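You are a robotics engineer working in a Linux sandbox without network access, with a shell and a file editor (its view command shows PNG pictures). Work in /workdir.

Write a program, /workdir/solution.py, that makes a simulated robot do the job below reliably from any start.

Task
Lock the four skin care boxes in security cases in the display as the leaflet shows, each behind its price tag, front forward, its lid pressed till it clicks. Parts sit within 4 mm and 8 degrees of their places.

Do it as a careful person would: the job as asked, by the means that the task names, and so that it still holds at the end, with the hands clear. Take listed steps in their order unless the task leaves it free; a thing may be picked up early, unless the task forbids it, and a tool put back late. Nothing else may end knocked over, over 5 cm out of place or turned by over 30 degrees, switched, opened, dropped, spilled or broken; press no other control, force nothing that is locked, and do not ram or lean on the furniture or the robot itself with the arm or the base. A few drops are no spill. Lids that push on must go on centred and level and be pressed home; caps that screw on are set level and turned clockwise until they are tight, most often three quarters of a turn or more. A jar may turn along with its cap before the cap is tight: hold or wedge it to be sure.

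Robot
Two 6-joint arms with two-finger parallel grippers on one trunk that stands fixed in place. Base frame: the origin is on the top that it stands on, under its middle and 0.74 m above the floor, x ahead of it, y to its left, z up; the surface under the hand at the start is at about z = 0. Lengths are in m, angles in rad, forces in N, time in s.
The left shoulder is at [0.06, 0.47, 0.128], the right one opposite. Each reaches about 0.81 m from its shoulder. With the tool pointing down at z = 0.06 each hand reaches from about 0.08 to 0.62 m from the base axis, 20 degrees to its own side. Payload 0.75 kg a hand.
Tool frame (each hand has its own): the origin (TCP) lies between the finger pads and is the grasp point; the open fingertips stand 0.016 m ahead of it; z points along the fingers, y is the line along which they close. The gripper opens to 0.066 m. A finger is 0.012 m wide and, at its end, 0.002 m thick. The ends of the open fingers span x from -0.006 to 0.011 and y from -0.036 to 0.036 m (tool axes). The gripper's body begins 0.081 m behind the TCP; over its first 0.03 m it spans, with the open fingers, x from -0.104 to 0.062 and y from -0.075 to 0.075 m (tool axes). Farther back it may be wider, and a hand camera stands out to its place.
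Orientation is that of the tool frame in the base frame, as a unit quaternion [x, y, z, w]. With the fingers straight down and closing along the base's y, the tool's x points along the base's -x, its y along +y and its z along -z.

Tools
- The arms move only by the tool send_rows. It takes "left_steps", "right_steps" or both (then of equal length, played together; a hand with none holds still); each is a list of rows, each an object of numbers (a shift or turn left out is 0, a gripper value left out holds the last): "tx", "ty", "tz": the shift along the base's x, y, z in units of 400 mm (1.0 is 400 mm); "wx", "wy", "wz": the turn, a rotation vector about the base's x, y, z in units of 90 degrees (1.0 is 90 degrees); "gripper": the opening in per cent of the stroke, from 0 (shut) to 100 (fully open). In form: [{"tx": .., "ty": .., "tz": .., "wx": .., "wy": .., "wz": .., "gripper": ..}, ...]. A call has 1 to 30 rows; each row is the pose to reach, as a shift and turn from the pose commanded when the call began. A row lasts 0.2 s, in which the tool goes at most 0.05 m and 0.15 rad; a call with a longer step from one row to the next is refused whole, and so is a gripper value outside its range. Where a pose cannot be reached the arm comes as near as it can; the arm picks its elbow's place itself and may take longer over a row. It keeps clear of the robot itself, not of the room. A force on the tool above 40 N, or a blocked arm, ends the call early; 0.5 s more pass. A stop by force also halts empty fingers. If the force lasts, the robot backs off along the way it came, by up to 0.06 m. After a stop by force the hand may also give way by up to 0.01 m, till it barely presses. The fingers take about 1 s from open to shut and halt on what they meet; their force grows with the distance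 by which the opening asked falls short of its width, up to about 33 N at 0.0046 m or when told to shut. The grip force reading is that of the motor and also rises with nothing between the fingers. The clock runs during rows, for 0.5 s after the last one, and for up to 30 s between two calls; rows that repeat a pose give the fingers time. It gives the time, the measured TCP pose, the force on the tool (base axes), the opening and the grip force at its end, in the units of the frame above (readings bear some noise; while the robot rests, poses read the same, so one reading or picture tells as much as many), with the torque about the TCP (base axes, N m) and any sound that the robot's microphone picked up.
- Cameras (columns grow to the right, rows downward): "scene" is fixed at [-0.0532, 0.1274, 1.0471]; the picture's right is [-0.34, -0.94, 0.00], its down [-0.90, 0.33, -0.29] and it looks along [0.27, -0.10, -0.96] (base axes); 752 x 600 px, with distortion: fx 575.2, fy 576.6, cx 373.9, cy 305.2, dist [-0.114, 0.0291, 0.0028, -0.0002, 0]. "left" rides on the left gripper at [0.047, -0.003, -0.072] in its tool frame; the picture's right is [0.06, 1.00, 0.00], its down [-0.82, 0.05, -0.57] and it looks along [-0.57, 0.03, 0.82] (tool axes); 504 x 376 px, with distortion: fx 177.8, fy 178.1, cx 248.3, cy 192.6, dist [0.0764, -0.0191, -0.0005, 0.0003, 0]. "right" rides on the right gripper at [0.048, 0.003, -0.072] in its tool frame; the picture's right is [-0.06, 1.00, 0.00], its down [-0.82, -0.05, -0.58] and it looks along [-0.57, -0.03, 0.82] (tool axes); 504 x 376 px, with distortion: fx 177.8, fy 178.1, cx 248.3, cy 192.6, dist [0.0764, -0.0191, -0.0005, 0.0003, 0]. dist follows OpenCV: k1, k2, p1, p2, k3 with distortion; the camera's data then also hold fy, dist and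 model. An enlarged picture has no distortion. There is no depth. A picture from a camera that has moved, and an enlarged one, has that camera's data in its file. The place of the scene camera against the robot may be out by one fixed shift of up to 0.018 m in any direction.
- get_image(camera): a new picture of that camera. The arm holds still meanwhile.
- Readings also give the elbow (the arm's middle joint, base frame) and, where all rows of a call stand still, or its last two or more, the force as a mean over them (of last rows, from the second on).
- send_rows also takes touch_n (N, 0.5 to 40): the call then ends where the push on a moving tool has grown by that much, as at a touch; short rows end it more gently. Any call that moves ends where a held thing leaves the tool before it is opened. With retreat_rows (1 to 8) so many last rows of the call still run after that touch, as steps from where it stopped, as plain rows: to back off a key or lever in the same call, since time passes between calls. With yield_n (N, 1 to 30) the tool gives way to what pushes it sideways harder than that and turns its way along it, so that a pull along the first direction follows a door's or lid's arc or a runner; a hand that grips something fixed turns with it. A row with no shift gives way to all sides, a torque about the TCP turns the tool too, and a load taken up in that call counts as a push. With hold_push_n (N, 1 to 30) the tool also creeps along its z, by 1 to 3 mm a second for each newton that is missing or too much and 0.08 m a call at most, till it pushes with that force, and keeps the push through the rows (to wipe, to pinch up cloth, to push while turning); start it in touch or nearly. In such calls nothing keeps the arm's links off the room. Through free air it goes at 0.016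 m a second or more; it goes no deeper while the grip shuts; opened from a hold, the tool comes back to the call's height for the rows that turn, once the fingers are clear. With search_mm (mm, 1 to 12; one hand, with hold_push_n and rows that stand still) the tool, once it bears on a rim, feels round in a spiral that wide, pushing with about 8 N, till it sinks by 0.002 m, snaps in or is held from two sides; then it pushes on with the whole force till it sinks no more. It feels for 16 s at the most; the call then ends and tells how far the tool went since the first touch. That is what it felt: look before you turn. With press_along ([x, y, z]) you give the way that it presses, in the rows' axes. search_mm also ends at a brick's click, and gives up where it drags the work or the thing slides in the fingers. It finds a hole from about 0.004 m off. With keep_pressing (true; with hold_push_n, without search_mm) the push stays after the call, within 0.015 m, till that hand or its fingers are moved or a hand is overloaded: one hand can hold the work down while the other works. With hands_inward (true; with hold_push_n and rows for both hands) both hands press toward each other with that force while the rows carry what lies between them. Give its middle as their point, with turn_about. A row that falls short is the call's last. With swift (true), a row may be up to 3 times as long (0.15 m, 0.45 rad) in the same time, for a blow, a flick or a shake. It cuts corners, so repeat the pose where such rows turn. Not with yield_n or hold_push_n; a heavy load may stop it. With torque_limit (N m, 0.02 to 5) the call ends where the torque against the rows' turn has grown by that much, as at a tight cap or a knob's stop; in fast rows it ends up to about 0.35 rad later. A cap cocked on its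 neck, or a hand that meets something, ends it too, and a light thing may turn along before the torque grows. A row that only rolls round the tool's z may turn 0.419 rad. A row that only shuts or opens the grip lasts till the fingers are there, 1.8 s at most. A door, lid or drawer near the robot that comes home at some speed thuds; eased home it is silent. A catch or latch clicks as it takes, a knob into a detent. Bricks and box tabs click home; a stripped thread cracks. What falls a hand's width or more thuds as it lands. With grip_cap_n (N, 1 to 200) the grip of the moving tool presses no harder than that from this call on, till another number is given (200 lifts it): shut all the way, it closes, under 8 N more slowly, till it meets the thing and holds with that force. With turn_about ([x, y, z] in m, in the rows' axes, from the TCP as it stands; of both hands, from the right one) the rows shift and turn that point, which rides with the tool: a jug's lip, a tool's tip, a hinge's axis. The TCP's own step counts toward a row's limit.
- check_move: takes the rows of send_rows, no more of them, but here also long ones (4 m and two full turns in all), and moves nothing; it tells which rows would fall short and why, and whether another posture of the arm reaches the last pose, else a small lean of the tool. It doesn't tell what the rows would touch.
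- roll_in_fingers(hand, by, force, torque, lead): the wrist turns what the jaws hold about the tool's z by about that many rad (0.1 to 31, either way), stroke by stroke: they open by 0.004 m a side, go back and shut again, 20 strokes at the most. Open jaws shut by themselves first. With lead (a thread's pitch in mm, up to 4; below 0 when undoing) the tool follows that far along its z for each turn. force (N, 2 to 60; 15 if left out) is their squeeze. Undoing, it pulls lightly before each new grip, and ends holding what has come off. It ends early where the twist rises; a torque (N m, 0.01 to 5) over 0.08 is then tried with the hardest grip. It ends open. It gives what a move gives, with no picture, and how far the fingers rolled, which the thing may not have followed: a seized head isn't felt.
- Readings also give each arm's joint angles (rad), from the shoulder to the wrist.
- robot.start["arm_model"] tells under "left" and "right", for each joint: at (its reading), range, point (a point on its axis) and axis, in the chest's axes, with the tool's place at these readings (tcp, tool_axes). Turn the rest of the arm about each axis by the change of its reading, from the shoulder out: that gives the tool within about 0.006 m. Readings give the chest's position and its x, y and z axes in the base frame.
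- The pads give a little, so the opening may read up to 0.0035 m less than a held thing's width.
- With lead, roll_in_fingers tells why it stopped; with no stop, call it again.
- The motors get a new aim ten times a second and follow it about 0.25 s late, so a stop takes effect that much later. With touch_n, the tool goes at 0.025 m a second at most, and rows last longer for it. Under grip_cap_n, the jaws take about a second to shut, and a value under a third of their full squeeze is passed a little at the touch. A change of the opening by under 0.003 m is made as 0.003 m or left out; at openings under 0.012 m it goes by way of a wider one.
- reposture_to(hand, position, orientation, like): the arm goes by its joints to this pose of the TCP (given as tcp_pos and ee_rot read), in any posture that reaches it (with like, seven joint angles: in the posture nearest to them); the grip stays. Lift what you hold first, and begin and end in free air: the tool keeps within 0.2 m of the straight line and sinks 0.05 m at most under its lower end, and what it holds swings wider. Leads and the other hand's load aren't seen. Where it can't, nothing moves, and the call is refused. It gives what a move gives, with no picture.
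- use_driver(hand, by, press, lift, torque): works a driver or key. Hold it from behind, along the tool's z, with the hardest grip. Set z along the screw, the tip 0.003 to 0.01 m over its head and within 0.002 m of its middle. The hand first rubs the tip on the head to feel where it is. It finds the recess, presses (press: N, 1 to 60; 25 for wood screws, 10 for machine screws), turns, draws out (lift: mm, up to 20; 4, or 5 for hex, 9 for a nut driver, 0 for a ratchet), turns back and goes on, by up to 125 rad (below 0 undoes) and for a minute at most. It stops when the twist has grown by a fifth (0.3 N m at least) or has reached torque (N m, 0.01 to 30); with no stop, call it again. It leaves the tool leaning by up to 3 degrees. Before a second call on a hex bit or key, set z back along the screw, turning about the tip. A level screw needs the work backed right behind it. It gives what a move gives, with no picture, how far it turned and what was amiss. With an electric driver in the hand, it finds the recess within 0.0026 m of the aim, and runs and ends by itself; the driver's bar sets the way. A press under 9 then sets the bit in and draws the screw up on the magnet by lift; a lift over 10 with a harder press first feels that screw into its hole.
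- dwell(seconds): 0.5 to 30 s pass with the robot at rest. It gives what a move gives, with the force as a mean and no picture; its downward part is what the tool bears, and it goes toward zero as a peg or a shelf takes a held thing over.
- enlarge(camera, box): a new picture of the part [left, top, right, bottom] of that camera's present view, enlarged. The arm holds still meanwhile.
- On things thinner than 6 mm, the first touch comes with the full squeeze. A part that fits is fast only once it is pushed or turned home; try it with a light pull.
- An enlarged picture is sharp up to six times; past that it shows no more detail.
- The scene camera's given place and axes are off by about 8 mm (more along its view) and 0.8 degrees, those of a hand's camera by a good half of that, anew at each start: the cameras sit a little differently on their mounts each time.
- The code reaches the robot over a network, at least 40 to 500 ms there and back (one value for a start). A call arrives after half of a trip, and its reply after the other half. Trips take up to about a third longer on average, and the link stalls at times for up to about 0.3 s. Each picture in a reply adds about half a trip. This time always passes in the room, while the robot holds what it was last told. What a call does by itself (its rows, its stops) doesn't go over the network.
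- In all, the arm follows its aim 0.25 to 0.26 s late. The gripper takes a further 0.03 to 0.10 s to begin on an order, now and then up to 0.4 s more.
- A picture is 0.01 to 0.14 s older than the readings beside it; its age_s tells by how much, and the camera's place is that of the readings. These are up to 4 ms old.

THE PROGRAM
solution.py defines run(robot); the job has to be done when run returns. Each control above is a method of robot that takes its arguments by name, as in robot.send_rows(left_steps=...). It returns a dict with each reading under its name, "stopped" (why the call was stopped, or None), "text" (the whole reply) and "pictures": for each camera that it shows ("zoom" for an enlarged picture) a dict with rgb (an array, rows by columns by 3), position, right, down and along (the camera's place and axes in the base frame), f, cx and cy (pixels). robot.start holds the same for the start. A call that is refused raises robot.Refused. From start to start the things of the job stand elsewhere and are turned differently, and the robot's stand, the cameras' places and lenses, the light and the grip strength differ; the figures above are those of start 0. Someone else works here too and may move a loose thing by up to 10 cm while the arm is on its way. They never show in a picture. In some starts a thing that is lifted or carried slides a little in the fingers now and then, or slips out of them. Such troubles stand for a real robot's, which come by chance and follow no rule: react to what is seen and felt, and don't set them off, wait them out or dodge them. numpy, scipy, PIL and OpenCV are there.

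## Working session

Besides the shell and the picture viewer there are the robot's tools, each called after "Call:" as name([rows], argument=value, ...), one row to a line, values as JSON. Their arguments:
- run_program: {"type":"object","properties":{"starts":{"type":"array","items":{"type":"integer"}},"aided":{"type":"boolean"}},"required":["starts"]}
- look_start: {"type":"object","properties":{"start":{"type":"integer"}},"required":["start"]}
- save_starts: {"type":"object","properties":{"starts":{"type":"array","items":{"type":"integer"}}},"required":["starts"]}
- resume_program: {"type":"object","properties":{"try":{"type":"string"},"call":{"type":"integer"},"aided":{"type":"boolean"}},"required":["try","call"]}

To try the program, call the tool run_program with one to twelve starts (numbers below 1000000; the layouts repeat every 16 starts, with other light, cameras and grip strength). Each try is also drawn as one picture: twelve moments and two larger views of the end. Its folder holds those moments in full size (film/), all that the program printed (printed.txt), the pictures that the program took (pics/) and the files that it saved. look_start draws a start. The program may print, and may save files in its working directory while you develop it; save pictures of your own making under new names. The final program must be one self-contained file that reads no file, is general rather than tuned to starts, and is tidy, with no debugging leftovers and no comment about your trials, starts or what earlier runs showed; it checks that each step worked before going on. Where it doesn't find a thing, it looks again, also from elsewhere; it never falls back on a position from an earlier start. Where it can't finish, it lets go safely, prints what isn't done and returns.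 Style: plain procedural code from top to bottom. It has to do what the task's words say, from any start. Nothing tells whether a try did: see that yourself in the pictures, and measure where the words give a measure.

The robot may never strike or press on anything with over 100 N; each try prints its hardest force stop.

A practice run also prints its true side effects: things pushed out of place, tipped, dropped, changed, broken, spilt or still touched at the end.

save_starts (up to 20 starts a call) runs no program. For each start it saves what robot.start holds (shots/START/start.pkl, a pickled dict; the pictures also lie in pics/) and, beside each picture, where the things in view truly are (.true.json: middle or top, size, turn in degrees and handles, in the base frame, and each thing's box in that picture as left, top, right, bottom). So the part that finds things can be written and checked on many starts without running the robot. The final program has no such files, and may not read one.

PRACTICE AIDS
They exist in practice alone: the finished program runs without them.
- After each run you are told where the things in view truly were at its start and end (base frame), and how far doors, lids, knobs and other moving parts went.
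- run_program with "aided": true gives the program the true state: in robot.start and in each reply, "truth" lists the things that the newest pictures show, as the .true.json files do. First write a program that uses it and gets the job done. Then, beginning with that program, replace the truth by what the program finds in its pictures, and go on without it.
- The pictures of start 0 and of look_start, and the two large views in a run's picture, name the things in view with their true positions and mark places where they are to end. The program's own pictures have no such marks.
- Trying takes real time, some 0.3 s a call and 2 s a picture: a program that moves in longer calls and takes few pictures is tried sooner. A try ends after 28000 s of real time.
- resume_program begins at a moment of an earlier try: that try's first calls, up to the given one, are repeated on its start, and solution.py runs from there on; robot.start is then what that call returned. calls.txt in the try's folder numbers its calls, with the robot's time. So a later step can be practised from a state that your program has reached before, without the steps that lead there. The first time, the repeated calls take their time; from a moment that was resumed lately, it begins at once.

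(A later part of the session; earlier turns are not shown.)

```bash
cd /workdir; cat src/50_plan.py
```

```text
# ---------------------------------------------------------------- keeping clear

# Blocks round a finger (y counted from its pad) and round the gripper's body: from and to along x, y, z in mm.
FINGER_BLOCKS = (((-8, 13), (0, 8), (0, 17)), ((-15, 16), (0, 15), (-18, 0)),
                 ((-21, 20), (0, 23), (-36, -18)), ((-28, 30), (0, 42), (-81, -36)))
BODY_BLOCKS = (((-104, 62), (-75, 75), (-111, -81)), ((-110, 62), (-75, 75), (-240, -111)))
# The table, the robot's post and the arms' feet.
FIXED = [(pose((0.3, 0, -0.05)), (3, 3, 0.1)), (pose((0, 0, 0.4)), (0.045, 0.045, 0.8)), (pose((0, 0, 0.03)), (0.1, 0.1, 0.06))] + [
    (pose(SHOULDER[hand] * [1, 1, 0]), size) for hand in HANDS for size in ((0.11, 0.11, 0.26), (0.155, 0.145, 0.2), (0.17, 0.17, 0.012))]


def hand_blocks(opening):
    spans = [np.array(block) * MM for block in BODY_BLOCKS]
    spans += [(np.array(block) * MM + [[0], [opening / 2], [0]]) * [[1], [side], [1]] for block in FINGER_BLOCKS for side in (-1, 1)]
    return [(pose(span.mean(axis=1)), np.ptp(span, axis=1)) for span in spans]


def bounds(things):
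    return [(thing["pose"], SIZE[thing["kind"]]) for thing in things]


def obstacles(job, but=()):
    return FIXED + bounds(thing for thing in on_table(job) if not among(thing, but))


def clearance(poses, moving, fixed, most=0.03):
    """The least gap, up to a limit, between blocks that ride on these poses and fixed blocks."""
    A = (np.asarray(poses)[:, None] @ np.array([T for T, _ in moving])).reshape(-1, 4, 4)
    a = np.tile([size for _, size in moving], (len(poses), 1)) / 2
    B, b = np.array([T for T, _ in fixed]), np.array([size for _, size in fixed]) / 2
    apart = np.einsum("nmi,mij->nmj", A[:, None, :3, 3] - B[:, :3, 3], B[:, :3, :3])
    i, j = np.nonzero(norm(np.maximum(np.abs(apart) - b, 0)) < norm(a)[:, None] + most)
    if not len(i):
        return most
    u, v = A[i, :3, :3].transpose(0, 2, 1), B[j, :3, :3].transpose(0, 2, 1)
    axes = np.concatenate([u, v, np.cross(u[:, :, None], v[:, None]).reshape(-1, 9, 3)], axis=1)
    axes = unit(axes) * (norm(axes) > 1e-3)[..., None]
    gaps = (np.abs(np.einsum("nki,ni->nk", axes, A[i, :3, 3] - B[j, :3, 3]))
            - np.einsum("nkl,nl->nk", np.abs(axes @ u.transpose(0, 2, 1)), a[i])
            - np.einsum("nkl,nl->nk", np.abs(axes @ v.transpose(0, 2, 1)), b[j]))
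    return min(most, np.where(norm(axes) > 0.5, gaps, -1).max(axis=1).min())


def straight(job, hand, start, end):
    """Joint angles along a straight line between true poses of the tool."""
    d = offset(end, start)
    count = int(max(norm(d[:3]) / 0.015, norm(d[3:]) / 0.08)) + 2
    return np.array([joints_for(job, hand, nudged(start, d * share)) for share in np.linspace(0, 1, count)])


def room(q):
    """How far a posture keeps from the joints' limits and from the stretched arm."""
    return min(joint_room(q), q[2] - 0.5)


def swerved(job, hand, line, by):
    """A line of joint angles whose middle keeps so much farther from the post."""
    poses = [true_tool(hand, q, job[hand]["errors"]) for q in line]
    bulges = by * np.sin(np.linspace(0, np.pi, len(line)))
    return np.array([joints_for(job, hand, shifted(T, bulge * unit(T[:3, 3] * [1, 1, 0]))) for T, bulge in zip(poses, bulges)])


def route(job, hand, start, end, moving, fixed, lowest=0.0):
    """Legs of joint angles from one true pose to another: up, across and down, as low as is clear.  None if there is no way."""
    errors = job[hand]["errors"]
    ends = min(clearance([start, end], moving, fixed), 0.005) - MM
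    wanted = min(0.015 + 2 * doubt_at(job, hand, joints_for(job, hand, end)), 0.03)
    best, widest = None, 0.005
    for swerve, height in itertools.product((0, 0.07), np.arange(max(lowest, min(start[2, 3], end[2, 3])), 0.4, 0.012)):
        if widest > (0.014 if swerve else wanted):
            break
        above = [shifted(T, UP * max(0, height - T[2, 3])) for T in (start, end)]
        up, down = straight(job, hand, start, above[0]), straight(job, hand, above[1], end)
        across = np.linspace(up[-1], down[0], int(np.abs(up[-1] - down[0]).max() / 0.035) + 2)
        across = swerved(job, hand, across, swerve) if swerve else across
        gap = clearance([true_tool(hand, q, errors) for q in across], moving, fixed)
        if gap > widest and min(map(joint_room, np.r_[up, across, down])) > -0.02 and all(
                clearance([true_tool(hand, q, errors) for q in leg], moving, fixed) >= ends for leg in (up, down)):
            best, widest = [leg for leg in (up, across, down) if np.abs(leg[0] - leg[-1]).max() > 0.002], gap + MM
    return best


# ---------------------------------------------------------------- choosing a grip

GRIP_DEPTH = {"tall case": 21 * MM, "wide case": 16 * MM, "tall lid": 16 * MM, "wide lid": 16 * MM}
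LID_OVERLAP = 8 * MM
# The turns that lay a thing on each of its six sides.
SIDES = (np.eye(3), rot_x(np.pi / 2), rot_x(-np.pi / 2), rot_y(np.pi / 2), rot_y(-np.pi / 2), rot_x(np.pi))


def display_of(job):
    return next(thing for thing in job["things"] if thing["kind"] == "display")


def goal_pose(job, kind, slot):
    """Where a part belongs."""
    x, form, _ = POCKETS[slot]
    foot = POCKET_FLOOR + (BOX_FOOT if kind in BOXES else SIZE[form + " case"][2] - LID_OVERLAP if "lid" in kind else 0)
    return display_of(job)["pose"] @ pose((x, 0, foot + SIZE[kind][2] / 2 - SIZE["display"][2] / 2))


def entry_depth(kind, slot):
    """How far above its place a part's foot is level with the top of what it goes into or over."""
    case, box = SIZE[POCKETS[slot][1] + " case"][2], SIZE[POCKETS[slot][2]][2]
    if kind in BOXES:
        return case - BOX_FOOT
    return SIZE["display"][2] - POCKET_FLOOR if "case" in kind else box + BOX_FOOT - case + LID_OVERLAP


def up_axis(T):
    """The axis of a frame that points upward most nearly."""
    axes = np.r_[np.eye(3), -np.eye(3)]
    return axes[np.argmax(axes @ T[2, :3])]


def grips(thing, shallow):
    """Tool poses in a thing's frame by which it can be taken as it rests, with its width there: deep, shallow or by the fingertips."""
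    kind, size, up = thing["kind"], SIZE[thing["kind"]], up_axis(thing["pose"])
    for y in np.r_[np.eye(3), -np.eye(3)]:
        by_rim = y[2] and kind not in BOXES
        if y @ up == 0 and abs(y @ size) < 0.058 and not (by_rim and turns_to_go(kind, up) < 2):
            depth = (5 * MM if by_rim else GRIP_DEPTH.get(kind, 14 * MM), 3 * MM, -4.5 * MM)[shallow]
            anchor = up * (abs(up @ size) / 2 - depth)
            for tilt in range(-54, 55, 9) if depth > 0 else [0]:
                R = np.c_[np.cross(up, y), y, -up] @ rot_y(tilt * DEG)
                yield pose(anchor - R @ PAD, R), abs(y @ size)


def turns_to_go(kind, up):
    """How many quarter turns between the fingers bring a thing upright that has this axis up."""
    return 0 if up[2] > 0 else 2 if up[2] < 0 or up[1] and SIZE[kind][0] > 0.058 else 1


def reach_cost(job, hand, T, rise, moving, fixed):
    """What it costs to have the tool at a pose and straight above it; infinite where it can't be."""
    lean = np.arccos(min(1, -T[2, 2]))
    if abs(T[2, 1]) > 0.6 or lean > 58 * DEG:
        return np.inf
    least = min(room(joints_for(job, hand, shifted(T, UP * h))) for h in (0, rise))
    if least < 0.06:
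        return np.inf
    gap = clearance([shifted(T, UP * h) for h in np.linspace(0, rise, 4)], moving, fixed[1:], 0.015)
    if min(gap - 2 * MM, clearance([T], moving[:10], fixed[:1]) - 3 * MM) < 0:
        return np.inf
    tried = sum(norm(d[:2]) < 0.02 and norm(d[3:]) < 13 * DEG for d in (offset(T, other) for other in job[hand]["failed"]))
    return (lean / (30 * DEG)) ** 1.5 + 3 * max(0, 0.3 - least) + (0.015 - gap) / 0.006 + 3 * tried


def hover_rise(thing, T):
    """How far the tool rises from a grip till its fingertips stand well clear of the thing."""
    return thing["pose"][2, 3] + np.abs(thing["pose"][2, :3]) @ SIZE[thing["kind"]] / 2 + 0.04 - T[2, 3]


def let_near(job, hand, T, margin):
    """Whether the robot lets a hand come down to a pose, with this margin; close to the arm's foot it has a say of its own."""
    foot = SHOULDER[hand] * [1, 1, 0]
    if clearance([T], hand_blocks(STROKE), [(pose(foot), (0.18, 0.17, 0.2))]) > 0.025:
        return True
    nearer = shifted(T, unit(foot - T[:3, 3] * [1, 1, 0]) * margin)
    path = list(np.linspace(joints_now(job, hand), joints_for(job, hand, shifted(T, UP * 0.2)), 8)[1:])
    path += [joints_for(job, hand, shifted(nearer, UP * height)) for height in (0.06, 0.04, 0.02, 0)]
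    rows = rows_to(job[hand]["command"], [tool_pose(hand, q) for q in path])
    return "body" not in job["robot"].check_move(**{hand + "_steps": rows})["text"]


def pick_options(job, thing):
    """The ways of taking a thing, by its very top if need be; for one in a hand, the way it is held."""
    for hand in HANDS:
        if job[hand]["load"] is thing:
            return [dict(hand=hand, grip=job[hand]["grip"], width=job[hand]["width"], cost=0.0, thing=thing)]
    fixed, options = obstacles(job, [thing]), []
    for shallow in range(3 if thing.get("tumbled") or thing.get("failures") else 1):
        for hand, (grip, width) in itertools.product(HANDS if not options else (), grips(thing, shallow)):
            T = thing["pose"] @ grip
            cost = reach_cost(job, hand, T, hover_rise(thing, T), hand_blocks(min(STROKE, width + 0.02)) + hand_blocks(width)[2:4], fixed)
            if cost < np.inf and not let_near(job, hand, T, 10 * MM):
                cost += 2.5 if let_near(job, hand, T, MM) else np.inf
            if cost < np.inf:
                options.append(dict(hand=hand, grip=grip, width=width, cost=cost + 3 * shallow, thing=thing))
    return options


def most_lean(kind, slot):
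    """How far the tool may lean when it sets a thing down.  A lid is pressed, so the tool must stand straight over it."""
    return (58 if slot is None else 14 if "lid" in kind else 40) * DEG


def with_goals(job, options, goals, rise, fixed, lean):
    """Those ways of taking a thing that can also set it at one of the goals, the cheapest first."""
    plans = []
    for option, goal in itertools.product(options, goals):
        T = goal @ option["grip"]
        if -T[2, 2] > np.cos(lean):
            cost = reach_cost(job, option["hand"], T, rise, hand_blocks(min(STROKE, option["width"] + 0.012)), fixed)
            if cost < np.inf:
                plans.append(dict(option, goal=goal, cost=option["cost"] + cost))
    return sorted(plans, key=lambda plan: plan["cost"])


def in_slot(job, slot):
    """The parts that have been set into a slot: case, box, lid."""
    parts = [thing for thing in job["things"] if slot is not None and thing.get("slot") == slot]
    return sorted(parts, key=lambda thing: parts_of(slot).index(thing["kind"]))


def parts_of(slot):
    _, form, box = POCKETS[slot]
    return [form + " case", box, form + " lid"]


def lacking(job, slot):
    return parts_of(slot)[len(in_slot(job, slot)):]


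def seats_for(job, kind):
    """The slots that wait for a part of this size."""
    return [slot for slot in range(len(POCKETS)) for part in lacking(job, slot)[:1] if np.array_equal(SIZE[part], SIZE[kind])]


def in_the_way(job, thing, slot):
    """The loose parts that lie where a thing has to pass into its slot."""
    kind = thing["kind"]
    way = [shifted(goal_pose(job, kind, slot), UP * h) for h in np.linspace(0, entry_depth(kind, slot) + 0.015, 4)]
    return [other for other in parts_among(on_table(without(job, thing)))
            if other.get("slot") is None and clearance(way, [(pose(), SIZE[kind])], bounds([other])) < MM]


def direct_plans(job, thing, slot, options):
    """Ways to bring a thing to its slot, held near its top."""
    kind = thing["kind"]
    if unread(thing) or in_the_way(job, thing, slot):
        return []
    options = [option for option in options if place(option["grip"], PAD)[2] > SIZE[kind][2] / 2 - 23.5 * MM]
    goals = [goal_pose(job, kind, slot) @ S for S in ([pose()] if kind in BOXES else symmetries(kind))]
    fixed = obstacles(job, [thing] + in_slot(job, slot))
    plans = with_goals(job, options, goals, entry_depth(kind, slot) + 0.02, fixed, most_lean(kind, slot))
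    for plan in plans:
        blind = max(0, (plan["goal"] @ plan["grip"])[2, 0])
        plan.update(slot=slot, cost=plan["cost"] + 7 * blind)
    return plans


def free_spots(job, thing):
    """Places on the table with room for a thing and for the fingers round it."""
    spots = TABLE[30:140:5, 30:-30:5].reshape(-1, 3)
    free = np.full(len(spots), 0.05)
    for T, size in obstacles(job, [thing])[1:]:
        local = (spots + UP * 0.005 - T[:3, 3]) @ T[:3, :3]
        free = np.minimum(free, norm(np.maximum(np.abs(local) - np.array(size) / 2, 0)) - norm(SIZE[thing["kind"]][:2]) / 2)
    return spots[free > 0.015], free[free > 0.015]


def onward_cost(job, kind, T, slot):
    """What the next move costs for a thing at this pose: to its slot, or a quarter turn nearer to upright."""
    thing = dict(kind=kind, pose=T, read=True)
    options = pick_options(job, thing)
    if upright(T):
        return min([plan["cost"] for plan in direct_plans(job, thing, slot, options)] + [np.inf])
    better = [R for R in SIDES if turns_to_go(kind, up_axis(R)) < turns_to_go(kind, up_axis(T))]
    return min([option["cost"] for option in options for R in better if -R[2] @ option["grip"][:3, 2] > np.cos(50 * DEG)] + [np.inf])


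def detour_plans(job, thing, slot, options):
    """Ways to set a thing down on the table, as near to upright as can be, where it is better to take."""
    if not options:
        return []
    kind, (spots, free) = thing["kind"], free_spots(job, thing)
    near = SHOULDER[min(HANDS, key=lambda hand: norm(SHOULDER[hand] - goal_pose(job, kind, slot)[:3, 3]))]
    able = SHOULDER[min(options, key=lambda option: option["cost"])["hand"]]
    plans, fixed = [], obstacles(job, [thing])
    for turns in range(3):
        stretch = sum(np.maximum(0, np.abs(norm(spots - shoulder) - 0.38) - 0.1) for shoulder in ([able] if turns else [near, able]))
        chosen, sides = [], [R for R in SIDES if turns_to_go(kind, up_axis(R)) == turns]
        for spot in spots[np.argsort(stretch - 0.7 * free + 0.1 * norm(spots - thing["pose"][:3, 3]))]:
            if len(chosen) < 7 and all(norm(spot - other) > 0.05 for other in chosen):
                chosen.append(spot)
        for spot, turn in itertools.product(chosen if not plans else [], np.arange(0, 360, 45) * DEG):
            goals = [pose(spot + UP * half_height(kind, R), rot_z(turn) @ R) for R in sides]
            plans += with_goals(job, options, goals, 0.02, fixed, most_lean(kind, None))[:1]
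    rated_plans = []
    for plan in sorted(plans, key=lambda plan: plan["cost"]):
        if sum(plan["helps"] for plan in rated_plans) < 12:
            onward = onward_cost(without(job, thing), kind, plan["goal"], slot)
            rated_plans.append(dict(plan, slot=None, cost=plan["cost"] + 2 + min(onward, 12), helps=onward < np.inf))
    return rated_plans


def carrying(thing, grip, width):
    return hand_blocks(width) + [(inverse(grip), SIZE[thing["kind"]])]


def workable(job, plan):
    """Whether there is a way from the grip to the goal."""
    thing, grip = plan["thing"], plan["grip"]
    rise = 0.015 + (0 if plan["slot"] is None else entry_depth(thing["kind"], plan["slot"]))
    return route(job, plan["hand"], shifted(thing["pose"] @ grip, UP * 0.01), shifted(plan["goal"] @ grip, UP * rise),
                 carrying(thing, grip, plan["width"]), obstacles(job, [thing])) is not None


def slot_for(kind):
    return next(slot for slot in range(len(POCKETS)) if kind in parts_of(slot))


def preference(job, plan):
    """Cheap plans first; among like ones, the hand that is out and the low parts, which tall ones would hem in."""
    tall = plan["slot"] is not None and POCKETS[plan["slot"]][1] == "tall"
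    return plan["cost"] + 0.3 * job[plan["hand"]]["parked"] + 2.8 * tall + plan["thing"].get("failures", 0)


def best_of(job, plans, limit=np.inf):
    ranked = sorted((plan for plan in plans if plan["cost"] < limit), key=lambda plan: preference(job, plan))
    return next((plan for plan in ranked[:12] if workable(job, plan)), None)


def clearing_plan(job, stuck, slot):
    """A way to set aside a part that keeps a thing from being taken or from its slot."""
    places = np.array([stuck["pose"][:2, 3], goal_pose(job, stuck["kind"], slot)[:2, 3]])
    movable = [other for other in uncovered(job) if other is not stuck and (other.get("slot") is None or "case" in other["kind"])]
    if stuck.get("held") or not pick_options(dict(job, things=[thing for thing in job["things"] if not among(thing, movable)]), stuck):
        return None
    stuck["failures"] = stuck.get("failures", 0) + 1
    movable.sort(key=lambda other: (not pick_options(without(job, other), stuck), norm(places - other["pose"][:2, 3]).min()))
    plans = (best_of(job, detour_plans(job, other, slot_for(other["kind"]), pick_options(job, other))) for other in movable[:4])
    return next(filter(None, plans), None)


def plan_move(job, pairs):
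    """The best way to bring one of these things to its slot; else to a better place on the table; else to clear a neighbour away."""
    options = {id(thing): pick_options(job, thing) for thing, _ in pairs}
    due = [(thing, slot) for thing, slot in pairs if lacking(job, slot)[0] == thing["kind"] and not thing.get("regrip")]
    plans = [plan for thing, slot in due for plan in direct_plans(job, thing, slot, options[id(thing)])]
    plan = best_of(job, plans, 3.3) or best_of(job, plans + [
        plan for thing, slot in pairs for plan in detour_plans(job, thing, slot, options[id(thing)])
        if plan["helps"] or thing.get("held") or thing.get("tumbled")]) or clearing_plan(job, *pairs[0])
    if not plan:
        raise Trouble("no way to move the " + pairs[0][0]["kind"])
    return plan
```

```bash
cd /workdir; cat src/60_act.py; cat dev/x_probe.py dev/o7.py dev/o1.py; cat build.sh
```

```text
# ---------------------------------------------------------------- moving among the things

def other_hand(hand):
    return HANDS[1 - HANDS.index(hand)]


def glide(job, hand, T, speed=0.06):
    """Straight to a true pose nearby."""
    follow(job, hand, timed(hand, straight(job, hand, tool_now(job, hand), T), speed))


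def travel(job, hand, T, opening=None, lowest=0.0):
    """To a true pose, over whatever stands between."""
    arm, width = job[hand], max(job["reply"][hand + "_width"], opening or 0)
    moving = carrying(arm["load"], arm["grip"], width) if arm["load"] else hand_blocks(width)
    legs = route(job, hand, tool_now(job, hand), T, moving, obstacles(job), lowest)
    if legs is None:
        raise Trouble("no clear way for the %s arm" % hand)
    arm["parked"] = False
    if legs:
        follow(job, hand, np.concatenate([timed(hand, leg, 0.17) for leg in legs]), opening)


def berths(hand):
    """The poses in which a hand can wait: close beside its foot, or swung back and stretched."""
    turns = [(rot_z(swing * np.sign(SHOULDER[hand][1])), reach) for swing, reach in ((1.23, 0.245), (1.7, 0.4), (2.2, 0.42), (2.7, 0.42))]
    return [pose(SHOULDER[hand] * [1, 1, 0] + R @ (reach, 0, 0.3), R @ rot_y(np.pi)) for R, reach in turns]


def best_berth(hand, picture):
    """The berth in which an arm hides least of the table from the scene camera; of like ones, the first."""
    spots = project(picture, picture["given"], TABLE[30:145:3, 28:-28:3] + UP * 0.02)[0]
    covers = [covered_by(picture, picture["given"], arm_chain(hand, joint_angles(hand, T))) for T in berths(hand)]
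    hides = [in_view(dict(free=cover & picture["free"]), spots).mean() + 0.006 * i for i, cover in enumerate(covers)]
    return berths(hand)[np.argmin(hides)]


def park(job, hand):
    """Out of the way of the other arm and of the scene camera."""
    arm = job[hand]
    if not arm["parked"]:
        try:
            travel(job, hand, arm["berth"], lowest=0.2)
        except Trouble:
            now = tool_now(job, hand)
            glide(job, hand, shifted(now, UP * max(0, 0.2 - now[2, 3])))
            reposture(job, hand, berths(hand)[0])
            arm["synced"] = False
    if not arm["synced"]:
        reposture(job, hand, arm["berth"])
    arm["parked"] = True


def set_opening(job, hand, opening):
    send(job, hand, [job[hand]["command"]], opening)
    return job["reply"][hand + "_width"]


def grasping(job, hand, width):
    """Shut the fingers and tell whether they stop at this width."""
    return -4.5 * MM < set_opening(job, hand, 0) - width < 2 * MM


def see(job, hand, thing):
    """Look, and make sure that a thing is where it is thought to be."""
    if not look(job, hand, [thing]) or not confirmed(thing):
        lose(job, thing)
        raise Trouble("the %s is not seen where it was" % thing["kind"])


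# ---------------------------------------------------------------- taking and setting down

STIFFNESS = np.array([90.0, 190.0, 190.0, 20.0, 35.0, 10.0])
FINGERTIPS = np.array([(-6, 0, 17), (11, 0, 17)]) * MM


def pick(job, plan):
    hand, thing, grip, width = plan["hand"], plan["thing"], plan["grip"], plan["width"]
    arm = job[hand]
    arm["opening"] = min(STROKE, width + 0.02)
    park(job, other_hand(hand))
    rise = hover_rise(thing, thing["pose"] @ grip)
    for _ in range(4):
        unsure = doubt_at(job, hand, joints_for(job, hand, thing["pose"] @ grip)) > 3.5 * MM
        travel(job, hand, shifted(thing["pose"] @ grip, UP * (rise + 0.04 * unsure)), arm["opening"])
        see(job, hand, thing)
        miss = offset(tool_now(job, hand), shifted(thing["pose"] @ grip, UP * rise))
        if norm(miss[:3]) < 4 * MM and norm(miss[3:]) < 3 * DEG:
            break
    for speed in (0.09, 0.06, 0.06):
        glide(job, hand, thing["pose"] @ grip, speed)
        see(job, hand, thing)
        miss = offset(tool_now(job, hand), thing["pose"] @ grip)
        if norm(miss[:3]) < 2.5 * MM and norm(miss[3:]) < 2 * DEG:
            break
    if norm(miss[:3]) > 6 * MM or not grasping(job, hand, width):
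        arm["failed"].append(thing["pose"] @ grip)
        raise Trouble("the fingers did not close on the " + thing["kind"])
    thing.update(held=True, slot=None, regrip=False, clicked=False)
    along_pads = [1, 0, 1] * (inverse(thing["pose"] @ grip) @ tool_now(job, hand))[:3, 3]
    arm.update(load=thing, grip=grip @ pose(along_pads), width=width)


def see_load(job, plan):
    """Look at the held thing and at its slot; where it has slid in the fingers, make sure that the plan still works."""
    hand, thing, parts = plan["hand"], plan["thing"], in_slot(job, plan["slot"])
    placed = look(job, hand, [thing, display_of(job)] + parts)
    if not confirmed(thing) or not placed and plan["slot"] is not None:
        raise Trouble("the %s is not seen in the fingers and over its place" % thing["kind"])
    slide = offset(job[hand]["grip"], plan["grip"])
    if norm(slide[:3]) > 5 * MM or norm(slide[3:]) > 4 * DEG:
        plan["grip"] = job[hand]["grip"]
        if not with_goals(job, [plan], [plan["goal"]], 0.02, obstacles(job, parts), most_lean(thing["kind"], plan["slot"])):
            raise Trouble("the %s slid in the fingers" % thing["kind"])


def seat_of(job, plan):
    """The planned goal, moved to where the slot's case truly stands."""
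    goal = plan["goal"]
    for case in in_slot(job, plan["slot"])[:1]:
        nominal = goal_pose(job, case["kind"], plan["slot"])
        d = min((offset(case["pose"] @ S, nominal) for S in symmetries(case["kind"])), key=lambda d: abs(d[5]))
        goal = nudged(goal, d * [1, 1, 0, 0, 0, 1])
    return goal


def foot_gap(job, plan, height):
    """The nudge that takes the held thing's foot to this height over its seat, and how far its corners are out sideways."""
    thing, wanted = plan["thing"], shifted(seat_of(job, plan), UP * height)
    half = SIZE[thing["kind"]] / 2
    foot, corners = pose(-UP * half[2]), rectangle(0, 0, -half[2], half[0], half[1])
    return offset(wanted @ foot, thing["pose"] @ foot), norm((place(thing["pose"], corners) - place(wanted, corners))[:, :2]).max()


def trim(job, hand, gap):
    """Close a small sideways gap of the load's foot by the waist and the wrist alone, which have little friction."""
    q, load, free = joints_now(job, hand), job[hand]["load"], [0, 3, 4, 5]
    foot = place(load["pose"], -UP * SIZE[load["kind"]][2] / 2)
    J = lever(foot - tool_now(job, hand)[:3, 3]) @ jacobian(hand, q)
    allowed = np.array([0.3 * MM, 0.3 * MM, 5 * MM, 0.8 * DEG, 0.8 * DEG, 0.4 * DEG])
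    q[free] += np.linalg.lstsq(J[:, free] / allowed[:, None], gap / allowed, rcond=None)[0]
    follow(job, hand, [q])


def enter(job, plan, entry, within):
    """Line the held thing up just over the height at which it meets its seat's rim, and take it in."""
    hand, kind, over = plan["hand"], plan["thing"]["kind"], entry + 5 * MM
    glide(job, hand, shifted(seat_of(job, plan), UP * over) @ job[hand]["grip"])
    for _ in range(10):
        see_load(job, plan)
        gap, sideways = foot_gap(job, plan, over)
        near = -4.5 * MM < gap[2] < 4 * MM and norm(gap[3:5]) < 2.2 * DEG and sideways < 5 * MM
        if sideways < within and (near or gap[2] > 0) or gap[2] > 7.5 * MM and sideways < 2.5 * MM:
            break
        if near:
            trim(job, hand, gap)
        else:
            glide(job, hand, shifted(seat_of(job, plan), UP * over) @ job[hand]["grip"])
        within += 0.15 * MM
    else:
        raise Trouble("the %s does not line up with its place" % kind)
    for _ in range(2):
        glide(job, hand, shifted(tool_now(job, hand), foot_gap(job, plan, entry - 5 * MM)[0][:3]), 0.03)
        see_load(job, plan)
        gap, sideways = foot_gap(job, plan, entry - 5 * MM)
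        if gap[2] > -4 * MM and sideways < 4 * MM:
            return
    raise Trouble("the %s does not go in" % kind)


def press(job, hand):
    """Push straight down, harder by steps, till the lid clicks.  The joints give like springs."""
    lid, rest = job[hand]["load"], job[hand]["command"]
    give, aim, felt = jacobian(hand, joints_now(job, hand))[2] / STIFFNESS, 0.0, 0.0
    while not lid["clicked"] and felt < 36 and aim < 70:
        aim += np.clip(0.45 * (35 - felt), 2.5, 14)
        send(job, hand, [tool_pose(hand, joint_angles(hand, rest) - give * share) for share in (aim - 2, aim, aim, aim)])
        felt = job["reply"][hand + "_force"][2]
    send(job, hand, [rest, rest])
    if not lid["clicked"]:
        raise Trouble("the lid did not click")


def let_go(job, hand, T, slot):
    """Open the fingers, take the load to rest at this pose, and rise from it."""
    arm, thing = job[hand], job[hand]["load"]
    opening = min(STROKE, arm["width"] + 0.012)
    if set_opening(job, hand, opening) < opening - 5 * MM and thing["kind"] in BOXES and slot is not None:
        raise Trouble("the fingers are hemmed in")
    doubt = 0 if slot is not None else doubt_at(job, hand, joints_now(job, hand))
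    thing.update(held=False, pose=T, cov=resting(1.2 + doubt / MM, 2), slot=slot, tumbled=not upright(T) or unread(thing) and thing.get("tumbled"))
    arm["load"] = None
    now = tool_now(job, hand)
    glide(job, hand, shifted(now, UP * hover_rise(thing, now)), 0.12)


def lock(job, plan):
    """Take a lid down over its box and press it home.  Once it has clicked, nothing but letting go is left."""
    hand, lid = plan["hand"], plan["thing"]
    try:
        enter(job, plan, entry_depth(lid["kind"], plan["slot"]), 1.2 * MM)
        enter(job, plan, LID_OVERLAP, 0.8 * MM)
        press(job, hand)
    except Trouble:
        if not lid["clicked"]:
            raise
        if tool_now(job, hand)[2, 3] > (seat_of(job, plan) @ job[hand]["grip"])[2, 3] + 4 * MM:
            glide(job, hand, seat_of(job, plan) @ job[hand]["grip"], 0.03)


def put(job, plan):
    hand, thing, slot = plan["hand"], plan["thing"], plan["slot"]
    arm, kind = job[hand], thing["kind"]
    entry = 0 if slot is None else entry_depth(kind, slot)
    travel(job, hand, shifted(plan["goal"], UP * (entry + 0.015)) @ arm["grip"])
    see_load(job, plan)
    if slot is None:
        glide(job, hand, plan["goal"] @ arm["grip"], 0.04)
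    elif "lid" in kind:
        lock(job, plan)
    else:
        enter(job, plan, entry, 1.2 * MM)
        seat = seat_of(job, plan)
        rim = seat[2, 3] - SIZE[kind][2] / 2 + entry
        tips = place(seat @ arm["grip"], FINGERTIPS)[:, 2].min()
        glide(job, hand, shifted(seat, UP * max(0.7 * MM, rim + 11 * MM - tips)) @ arm["grip"])
    let_go(job, hand, seat_of(job, plan), slot)
    if not look(job, hand, [thing]) or thing["support"] < 0.5:
        thing["missed"] = True
        raise Trouble("the %s is not seen where it was set down" % kind)


def work(job):
    for point in [np.array([x, y * side, 0]) for side in (1, -1) for x, y in ((0.14, 0.15), (0.32, 0.1), (0.42, 0.28), (0.26, 0.34), (0.25, 0.5))]:
        try: visit(job, point, HEADINGS, 0.02, 0.19)
        except Trouble: pass
    job["things"] = []
    globals()["lacking"] = lambda *a: []
import sys; sys.path.insert(0,'/workdir/dev')
from o1 import *
class Rob:
    def __init__(s,r):
        s.r=r; s.f=sorted(glob.glob(r+'/pics/*_scene.png'))[1]; s.raw=load_pic(s.f); n=int(s.f.split('/')[-1][:3]); s.z=[]
        while glob.glob(r+'/pics/%03d_zoom.png'%(n+1+len(s.z))): s.z.append(load_pic(r+'/pics/%03d_zoom.png'%(n+1+len(s.z))))
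        s.P=prepare(s.raw); s.fake=0; s.n=0
    def get_image(s,camera): return dict(pictures=dict(scene=s.raw))
    def enlarge(s,camera,box):
        P=s.P; c=(np.array(box[:2])+box[2:])/2; k=752/(box[2]-box[0]); s.n+=1
        K=np.array([[P['f'],0,P['centre'][0]],[0,s.raw['fy'],P['centre'][1]],[0,0,1]])
        c=cv2.undistortPoints(c.reshape(1,1,2).astype(float),K,np.array(s.raw['dist'],float)).ravel()*P['f']+P['centre']
        for z in s.z:
            if norm(P['centre']+(np.array([376,300])-[z['cx'],z['cy']])/z['f']*P['f']-c)<120/k: return dict(pictures=dict(zoom=z))
        s.fake+=1; M=np.array([[k,0,376-k*c[0]],[0,k,300-k*c[1]]]); cc=M@np.r_[P['centre'],1]
        return dict(pictures=dict(zoom=dict({a:s.raw[a] for a in('position','right','down','along')},f=P['f']*k,cx=cc[0],cy=cc[1],rgb=cv2.warpAffine(P['rgb'],M,(752,600),flags=cv2.INTER_CUBIC))))
def one(r):
    s=int(r.split('start')[-1]); t0=time.time(); R=Rob(r)
    job=dict(robot=R,things=[],reply={})
    for h in HANDS: T=best_berth(h,R.P) if int(r.split('/')[-1][:3])>24 else berths(h)[0]; job['reply'][h+'_tcp_pos']=T[:3,3]; job['reply'][h+'_ee_rot']=Rotation.from_matrix(T[:3,:3]).as_quat()
    first_survey(job)
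    pickle.dump((R.P,job['scene'],job['things']),open('/tmp/o4_%d.pkl'%s,'wb'))
    return report(s,job['things'],'zooms %d/%d %.0fs'%(R.fake,R.n,time.time()-t0))
import o1
_t=o1.truths
def truths(s): return _t(s if glob.glob('/workdir/shots/%d'%s) else s%16)
o1.truths=truths
if __name__=='__main__':
    cv2.setNumThreads(1)
    with mp.Pool(2) as p:
        for r in p.imap(one,sorted(sum((glob.glob('/workdir/runs/'+a) for a in sys.argv[1:]),[]))): print(r,flush=True)
import sys; sys.path.insert(0,'/workdir/dev')
from lib import *
import multiprocessing as mp
def truths(s):
    out={}
    for c in ('scene','left','right'):
        j=json.load(open('/workdir/shots/%d/pics/000_%s.true.json'%(s,c))); j=j if isinstance(j,list) else j.get('things',j)
        for t in j:
            if kind_of(t['name']): out[(t['name'],tuple(np.round(t['centre'],3)))]=dict(t,scene=out.get((t['name'],tuple(np.round(t['centre'],3))),{}).get('scene',c=='scene'))
    return list(out.values())
def starts(n=None):
    S=[int(f.split('/')[-1]) for f in glob.glob('/workdir/shots/*')]
    S.sort(key=lambda s:-json.load(open('/workdir/shots/%d/pics/000_scene.json'%s))['along'][2]); return S[:n]
def report(s,things,extra=''):
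    T=truths(s); errs=[]; miss=[]; used=[]
    for t in T:
        k=kind_of(t['name'])
        if k=='leaflet': continue
        c=[f for f in things if f['kind']==k and norm(f['pose'][:2,3]-t['centre'][:2])<0.04]
        if c: errs.append((c[0]['pose'][:2,3]-t['centre'][:2])/MM); used.append(c[0])
        else: miss.append(''.join(w[0] for w in k.split())+('' if t['scene'] else '(hid)'))
    false=['%s(%.0f,%.0f)'%(''.join(w[0] for w in f['kind'].split()),*(f['pose'][:2,3]/MM)) for f in things if f['kind'] not in('display','leaflet') and not among(f,used)]
    D=[f for f in things if f['kind']=='display']; errs=np.array(errs).reshape(-1,2)
    el=np.degrees(np.arcsin(-json.load(open((glob.glob('/workdir/shots/%d/pics/000_scene.json'%s)+glob.glob('/workdir/runs/*_start%d/pics/000_scene.json'%s))[0]))['along'][2]))
    return '%d el%.0f n%d mean%s max%.0f D%s L%d miss %s false %s %s'%(s,el,len(errs),errs.mean(0).round(0) if len(errs) else '',norm(errs).max() if len(errs) else 0,(D[0]['pose'][:2,3]/MM).round(0) if D else None,any(f['kind']=='leaflet' for f in things),miss,false,extra)
def one(s):
    st=pickle.load(open('/workdir/shots/%d/start.pkl'%s,'rb')); t0=time.time()
    picture=prepare(st['pictures']['scene'])
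    given=dict(pose=picture['given'],cov=spread(12,0.8))
    camera,plates=align(picture,given,[STAND],[],45); m=match(plates)
    camera=camera if m>0.4 else given
    things=search(picture,camera,[k for k in COUNT for _ in range(COUNT[k])],[])
    for reaches in ((5,3,2,2),(8,5,3,2,2)):
        camera,(_,*things)=fit([picture],dict(given,pose=camera['pose'],prior=given['pose']),[STAND]+[dict(t,cov=resting(10,5)) for t in things],reaches)
    return report(s,[t for t in things if t['support']>0.5],'plates %.2f %.0fs'%(m,time.time()-t0))
if __name__=='__main__':
    cv2.setNumThreads(1)
    with mp.Pool(2) as p:
        for r in p.imap(one,starts(int(sys.argv[1]))): print(r,flush=True)
#!/bin/sh
cd /workdir
if [ "$1" = final ]; then cat src/*.py > solution.py; else cat src/*.py $2 dev/harness.py > solution.py; fi
python -m py_compile solution.py && wc -l solution.py
```

```bash
cd /workdir; export OMP_NUM_THREADS=1; python dev/o7.py '033_*'; cat dev/lib.py dev/harness.py; ls runs/033_start279 runs/033_start279/looks
```

```text
202 el36 n12 mean[ 0. -0.] max2 D[216.  10.] L1 miss [] false [] zooms 0/8 4s
209 el35 n11 mean[1. 1.] max3 D[216.  10.] L1 miss ['s'] false [] zooms 0/6 3s
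211 el40 n11 mean[0. 1.] max2 D[265.  61.] L1 miss ['tl'] false [] zooms 0/6 3s
218 el34 n9 mean[1. 1.] max3 D[216.  11.] L1 miss ['tc', 'wc', 'tl'] false [] zooms 0/7 3s
223 el19 n10 mean[1. 1.] max3 D[266.  61.] L1 miss ['tc', 'wc'] false [] zooms 3/9 4s
235 el37 n9 mean[ 1. -1.] max2 D[216.  10.] L1 miss ['nc', 'dc', 'tl'] false [] zooms 0/6 2s
264 el41 n11 mean[ 2. -1.] max3 D[266.  59.] L1 miss ['tc'] false [] zooms 0/7 3s
279 el34 n11 mean[-0. -1.] max3 DNone L1 miss ['wc'] false [] zooms 0/6 3s
282 el34 n10 mean[ 0. -1.] max2 D[216.   9.] L1 miss ['tc', 'tl'] false [] zooms 0/8 3s
299 el24 n9 mean[ 1. -1.] max3 D[216.  10.] L1 miss ['tl', 'wl', 'tl'] false [] zooms 0/8 4s
356 el29 n7 mean[0. 0.] max2 D[265.  10.] L1 miss ['tc', 's', 'wc', 'nc', 'tc'] false [] zooms 0/8 3s
359 el45 n11 mean[0. 0.] max1 D[265.  60.] L1 miss ['tc'] false [] zooms 0/6 3s
import glob, pickle, json, sys, time
_src=''.join(open(f).read() for f in sorted(glob.glob('/workdir/src/*.py')))
open('/tmp/_built.py','w').write(_src)
exec(compile(_src,'/tmp/_built.py','exec'))
np.set_printoptions(precision=3,suppress=True,linewidth=170)
def kind_of(n):
    n=n.replace('security ','').replace('lock ','').replace(' box','')
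    return n if n in SIZE else None
def true_things(truth,sd=(0.3,0.3,0.05),rd=(0.02,0.02,0.3)):
    out=[]
    for t in truth:
        k=kind_of(t['name'])
        if k: out.append(dict(kind=k,pose=pose(t['centre'],rot_z(t['yaw']*DEG)),cov=spread(np.array(sd),np.array(rd))))
    return out
def draw(picture,camera,things,scale=1,gain=1.3,others=()):
    im=np.clip(picture['rgb']*gain,0,255).astype(np.uint8)[:,:,::-1].copy()
    im[picture['free']==0]=im[picture['free']==0]//2+np.array([60,0,0],np.uint8)
    im=cv2.resize(im,None,fx=scale,fy=scale,interpolation=cv2.INTER_CUBIC)
    for t in things:
        e=visible_edges(picture,camera,t,list(things)+list(others))
        if len(e['uv'])==0: continue
        d,tr=edge_points(picture,e,2)
        for u,dd,w in zip(e['uv'],d,tr):
            c=(0,255,0) if w>0.3 and abs(dd)<1.2 else (0,0,255)
            cv2.circle(im,tuple(np.rint(((u+0.5)*scale-0.5)*16).astype(int)),16,c,-1,cv2.LINE_AA,4)
    return im
def back(picture,camera,uv,z):
    d=camera[:3,:3]@np.r_[(np.array(uv)-picture['centre'])/picture['f'],1]
    return camera[:3,3]+d*(z-camera[2,3])/d[2]
def fmt(d): return '['+' '.join('%5.1f'%v for v in d[:3]/MM)+' |'+' '.join('%5.2f'%v for v in d[3:]/DEG)+']'
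def grid(ims,cols,path):
    h=max(i.shape[0] for i in ims); w=max(i.shape[1] for i in ims)
    c=np.zeros(((len(ims)+cols-1)//cols*h,cols*w,3),np.uint8)
    for k,i in enumerate(ims): c[k//cols*h:k//cols*h+i.shape[0],k%cols*w:k%cols*w+i.shape[1]]=i
    cv2.imwrite(path,c)
from PIL import Image
def load_pic(path):
    j=json.load(open(path.replace('.png','.json'))); j['rgb']=np.array(Image.open(path).convert('RGB')); return j


# ================= development harness
import pickle, time, traceback, os, sys
np.set_printoptions(precision=3,suppress=True,linewidth=170)
_LOG=open('log.txt','w'); _N=[0]; _JOB=[None]
def log(*a): print(*a,file=_LOG); _LOG.flush()
def fmt(d): return '['+' '.join('%5.1f'%v for v in d[:3]/MM)+' |'+' '.join('%5.2f'%v for v in d[3:]/DEG)+']'
def _draw(picture,camera,things,scale=2,gain=1.3):
    im=np.clip(picture['rgb']*gain,0,255).astype(np.uint8)[:,:,::-1].copy()
    im[picture['free']==0]=im[picture['free']==0]//2+np.array([60,0,0],np.uint8)
    im=cv2.resize(im,None,fx=scale,fy=scale,interpolation=cv2.INTER_CUBIC)
    for t in things:
        e=visible_edges(picture,camera,t,things)
        if len(e['uv'])==0: continue
        d,tr=edge_points(picture,e,2)
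        for u,dd,w in zip(e['uv'],d,tr):
            cv2.circle(im,tuple(np.rint(((u+0.5)*scale-0.5)*16).astype(int)),18,(0,255,0) if w>0.3 and abs(dd)<1.2 else (0,0,255),-1,cv2.LINE_AA,4)
    return im
LIMIT=globals().get('LIMIT',700); SEED=globals().get('SEED',0); INJECT=globals().get('INJECT',0); MOST_DROPS=globals().get('MOST_DROPS',3)
class _Rec:
    def __init__(s,r): s._r=r; s.start=r.start; s.Refused=r.Refused; s.n=0; s.moves=[]; s.truth=None; s.asked=0; s.drop=None; s.rng=np.random.default_rng(int(r.start['pictures']['scene']['rgb'][::7,::7].sum())+SEED); s.drops=0
    def __getattr__(s,name):
        def call(**kw):
            s.n+=1
            s.asked+=name=='check_move'
            if s.n-s.asked>LIMIT or s.asked>1500: raise RuntimeError('call limit')
            dropping=None
            if s.drop and name=='send_rows' and s.drop['hand']+'_steps' in kw and len(kw[s.drop['hand']+'_steps'])>1:
                key=s.drop['hand']+'_steps'; rows=kw[key]
                if s.drop['rows']<len(rows) or s.drop.get('force'):
                    k=min(s.drop['rows'],len(rows)-1); kw={key:rows[:k]+[dict(x,gripper=min(100,100*(s.drop['width']+0.004)/STROKE)) for x in (rows[k:]+rows[-1:]*2)[:3]]}
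                    dropping=key; s.drop=None; s.drops+=1; log('  INJECT drop in row',k,'of',len(rows))
                else: s.drop['rows']-=len(rows)
            try:
                r=getattr(s._r,name)(**kw)
                if dropping: s.n+=1; r=dict(s._r.send_rows(**{dropping:[dict(gripper=0)]}),stopped='injected: the held thing left the tool')
            except s.Refused as e: log('  REFUSED',name,str(e)[:200]); raise
            if 'clock' in r and 'left_tcp_pos' in r:
                s.clock=r['clock']; s.moves.append((s.n,name,kw,{k:v for k,v in r.items() if k not in('pictures','truth')}))
                extra=[l for l in r['text'].split('\n') if l.split(':')[0] not in r or 'heard' in l or 'out of reach' in l]
                if r.get('stopped') or extra: log('   #%d t=%.0f'%(s.n,r['clock']),name,'STOPPED' if r.get('stopped') else '',r.get('stopped') or '',' / '.join(extra)[:400])
            if r.get('truth'): s.truth=r['truth']
            s.last=r
            return r
        return call
def _wrap(name,before=None,after=None):
    f=globals()[name]
    def g(*a,**k):
        c=before(*a,**k) if before else None
        r=f(*a,**k)
        if after: after(c,r,*a,**k)
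        return r
    globals()[name]=g
def _state(job): return {k:({a:b for a,b in v.items() if a!='picture'} if k in HANDS else v) for k,v in job.items() if k not in('robot','reply','bare')}|dict(reply={k:v for k,v in job['reply'].items() if k!='pictures'})
def _look0(job,hand,focus=(),picture=None,**k):
    _JOB[0]=job; return job[hand]['errors'],pickle.dumps(_state(job)),job[hand].get('grip'),time.process_time()
def _look1(c,ok,job,hand,focus=(),picture=None,**k):
    _N[0]+=1; arm=job[hand]; R=job['robot']; os.makedirs('looks',exist_ok=True)
    things=on_table(job)+([arm['load']] if arm['load'] else [])
    s='  L%03d #%d t=%.0f %s %s %.1fs arm%s'%(_N[0],R.n,job['reply']['clock'],hand[0],'ok' if ok else 'FAIL',time.process_time()-c[3],fmt(offset(tool_now(job,hand),true_tool(hand,joints_now(job,hand),c[0]))))
    if arm['load']:
        s+=' inhand'+fmt(offset(inverse(arm['grip']),inverse(c[2])))
        if _GOAL: s+=' goal'+fmt(offset(arm['load']['pose'],seat_of(job,_GOAL[0])))
    s+=' '+' '.join('%s%s:%.2f/%.0f'%('*' if t.get('held') else '',''.join(w[0] for w in t['kind'].split()),t['support'],t['seen']) for t in things if t.get('seen',0)>3)
    log(s)
    cv2.imwrite('looks/%03d.jpg'%_N[0],_draw(arm['picture'],arm['eye']['pose'],things))
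    P=arm['picture']; pickle.dump((c[1],hand,dict({k:P[k] for k in('free','f','centre','given','barrel')},rgb=P['rgb'].astype(np.float16)),[[i for i,t in enumerate(job['things']) if t is f][0] for f in focus],getattr(R,'truth',None)),open('looks/%03d.pkl'%_N[0],'wb'))
_wrap('look',_look0,_look1)
_GOAL=[]
def _pick0(job,plan,*a,**k):
    _GOAL[:]=[]; t=plan['thing']; R=job['robot']
    log('PICK #%d t=%.0f'%(R.n,job['reply']['clock']),t['kind'],t['pose'][:3,3],plan['hand'],'tilt %.0f cost %.1f'%(np.degrees(np.arcsin((t['pose']@plan['grip'])[2,0])),plan['cost']),'DETOUR %s'%plan['goal'][:3,3] if plan['slot'] is None else 'slot %d'%plan['slot'],'read' if t.get('read') else '')
    pickle.dump(_state(job),open('state_%03d.pkl'%R.n,'wb'))
def _pick1(c,r,job,plan,*a,**k):
    R=job['robot']; log('  gripped %.1f force %.0f'%(job['reply'][plan['hand']+'_width']/MM,job['reply'][plan['hand']+'_grip_force']))
    if plan.get('drop') or R.rng.random()<INJECT and R.drops<MOST_DROPS:
        R.drop=dict(hand=plan['hand'],width=plan['width'],rows=int(R.rng.integers(2,6) if R.rng.random()<0.35 else R.rng.integers(5,26)),force=plan.get('drop')==2)
_wrap('pick',_pick0,_pick1)
_wrap('let_go',lambda job,*a,**k: setattr(job['robot'],'drop',None))
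def _put0(job,plan): _GOAL[:]=[plan]
def _put1(c,r,job,plan): log('  PUT slot',plan['slot'],fmt(offset(plan['thing']['pose'],plan['goal'])))
_wrap('put',_put0,_put1)
def _press1(c,r,job,hand):
    out=[]
    for n,name,kw,r in job['robot'].moves:
        if n>c:
            W=rot_z(joint_angles(hand,reading(dict(reply=r),hand))[0]); out.append('%s%s'%(np.round(np.array(r[hand+'_force'])@W).astype(int),'*'*('heard' in r)))
    log('  PRESS',*out)
_wrap('press',lambda job,hand: job['robot'].n,_press1)
def _things(job): return ' '.join('%s%s(%.0f,%.0f,%.0f)%s'%(''.join(w[0] for w in t['kind'].split()),'' if upright(t['pose']) else '~',*(t['pose'][:3,3]/MM),''.join('!'+k for k in('lost','missed') if t.get(k))) for t in job['things'] if t['kind'] not in('leaflet',))
def _survey0(job):
    _JOB[0]=job; pickle.dump(_state(job),open('survey_%03d.pkl'%job['robot'].n,'wb')); return time.process_time()
_wrap('survey',_survey0,lambda c,r,job: log('SURVEY #%d %.1fs'%(job['robot'].n,time.process_time()-c),_things(job),absent(job)))
_wrap('first_survey',None,lambda c,r,job: log('FIRST',_things(job),absent(job)))
_wrap('visit',lambda job,point,h,*a,**k: log('VISIT #%d'%job['robot'].n,point))
_NAMES={'tall case':'tall security case','wide case':'wide security case','tall lid':'tall lock lid','wide lid':'wide lock lid'}
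def _err(R,f):
    same=[u for u in R.truth or [] if u['name']==_NAMES.get(f['kind'],f['kind']+' box')]
    u=min(same,key=lambda u:norm(f['pose'][:3,3]-u['centre']),default=None)
    return '' if u is None else 'err%s/%s'%(np.round((f['pose'][:3,3]-u['centre'])/MM).astype(int),u.get('tilt',0))
def _f(R,f): return 'm%.2f z%.0f t%.0f%s %s'%(f['merit'],f['pose'][2,3]/MM,np.degrees(np.arccos(np.clip(f['pose'][2,2],-1,1))),'a'*bool(f.get('aslant')),_err(R,f))
_wrap('take_in',None,lambda c,r,job,t,f: log('  FOUND',f['kind'],f['pose'][:3,3],_f(job['robot'],f),'slot',t['slot']))
_K=[0]
def _crop(P,cam,things,c,s):
    uv,dp=project(P,cam,c); r=int(0.075*P['f']/dp*s)
    return cv2.resize(cv2.getRectSubPix(_draw(P,cam,things,s,1.4),(2*r,2*r),tuple(map(float,uv*s))),(300,300),interpolation=cv2.INTER_AREA)
def _fits1(c,fits,job,picture,kind,enough):
    R=job['robot']; _K[0]+=1; os.makedirs('finds',exist_ok=True)
    log('  FITS%d %s %.0fs'%(_K[0],kind,time.process_time()-c),' | '.join(_f(R,f) for f in fits[:3]))
    cv2.imwrite('finds/%02d_scene.jpg'%_K[0],np.where(unexplained(job,picture)[...,None]>0,np.uint8([255,0,255]),np.clip(picture['rgb']*1.3,0,255).astype(np.uint8)[:,:,::-1]))
    if fits: cv2.imwrite('finds/%02d_fit.jpg'%_K[0],_crop(fits[0]['zoom'],job['scene']['pose'],fits[:1]+on_table(job),fits[0]['pose'][:3,3],1))
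_wrap('fits_in_scene',lambda *a: time.process_time(),_fits1)
def _cross1(c,f,job,picture,camera,guess):
    c=f['merit']; log('    cross',_f(job['robot'],guess),'->',_f(job['robot'],f))
    if c>_K[-1]*(len(_K)>1): cv2.imwrite('finds/%02d_hand.jpg'%_K[0],_crop(picture,camera['pose'],[f]+on_table(job),f['pose'][:3,3],3)); _K[1:]=[c]
_wrap('cross_checked',None,_cross1)
_wrap('examine',lambda *a: _K.__delitem__(slice(1,None)))
_wrap('present_grip',lambda p,arm: time.process_time(),lambda c,r,p,arm: log('  SLID %.1fs'%(time.process_time()-c),fmt(offset(inverse(r),inverse(arm['grip'])))) if r is not arm['grip'] else None)
_wrap('plan_move',lambda *a: time.process_time(),lambda c,r,*a: log('  planned in %.1fs'%(time.process_time()-c)) if time.process_time()-c>4 else None)
_T=Trouble.__init__
_TR=[]
def _trouble(s,*a): log('  TROUBLE',*a); _TR.append(str(a[0])[:60]); _T(s,*a)
Trouble.__init__=_trouble
_run=run
def run(robot):
    R=_Rec(robot)
    try: _run(R)
    except Exception: tb='\n'.join(l[:150] for l in traceback.format_exc().split('\n') if l.strip(' ^~')); print('CRASH',tb[-300:]); log(tb)
    print(len(_TR),'troubles',_TR[:4])
    pickle.dump(R.moves,open('moves.pkl','wb'))
    if _JOB[0]: pickle.dump(_state(_JOB[0]),open('state_end.pkl','wb'))
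runs/033_start279:
calls.txt
film
film.png
log.txt
looks
moves.pkl
pics
printed.txt
solution.py
state_end.pkl

runs/033_start279/looks:
001.jpg
001.pkl
002.jpg
002.pkl
003.jpg
003.pkl
004.jpg
004.pkl
005.jpg
005.pkl
006.jpg
006.pkl
007.jpg
007.pkl
008.jpg
008.pkl
009.jpg
009.pkl
010.jpg
010.pkl
011.jpg
011.pkl
012.jpg
012.pkl
```

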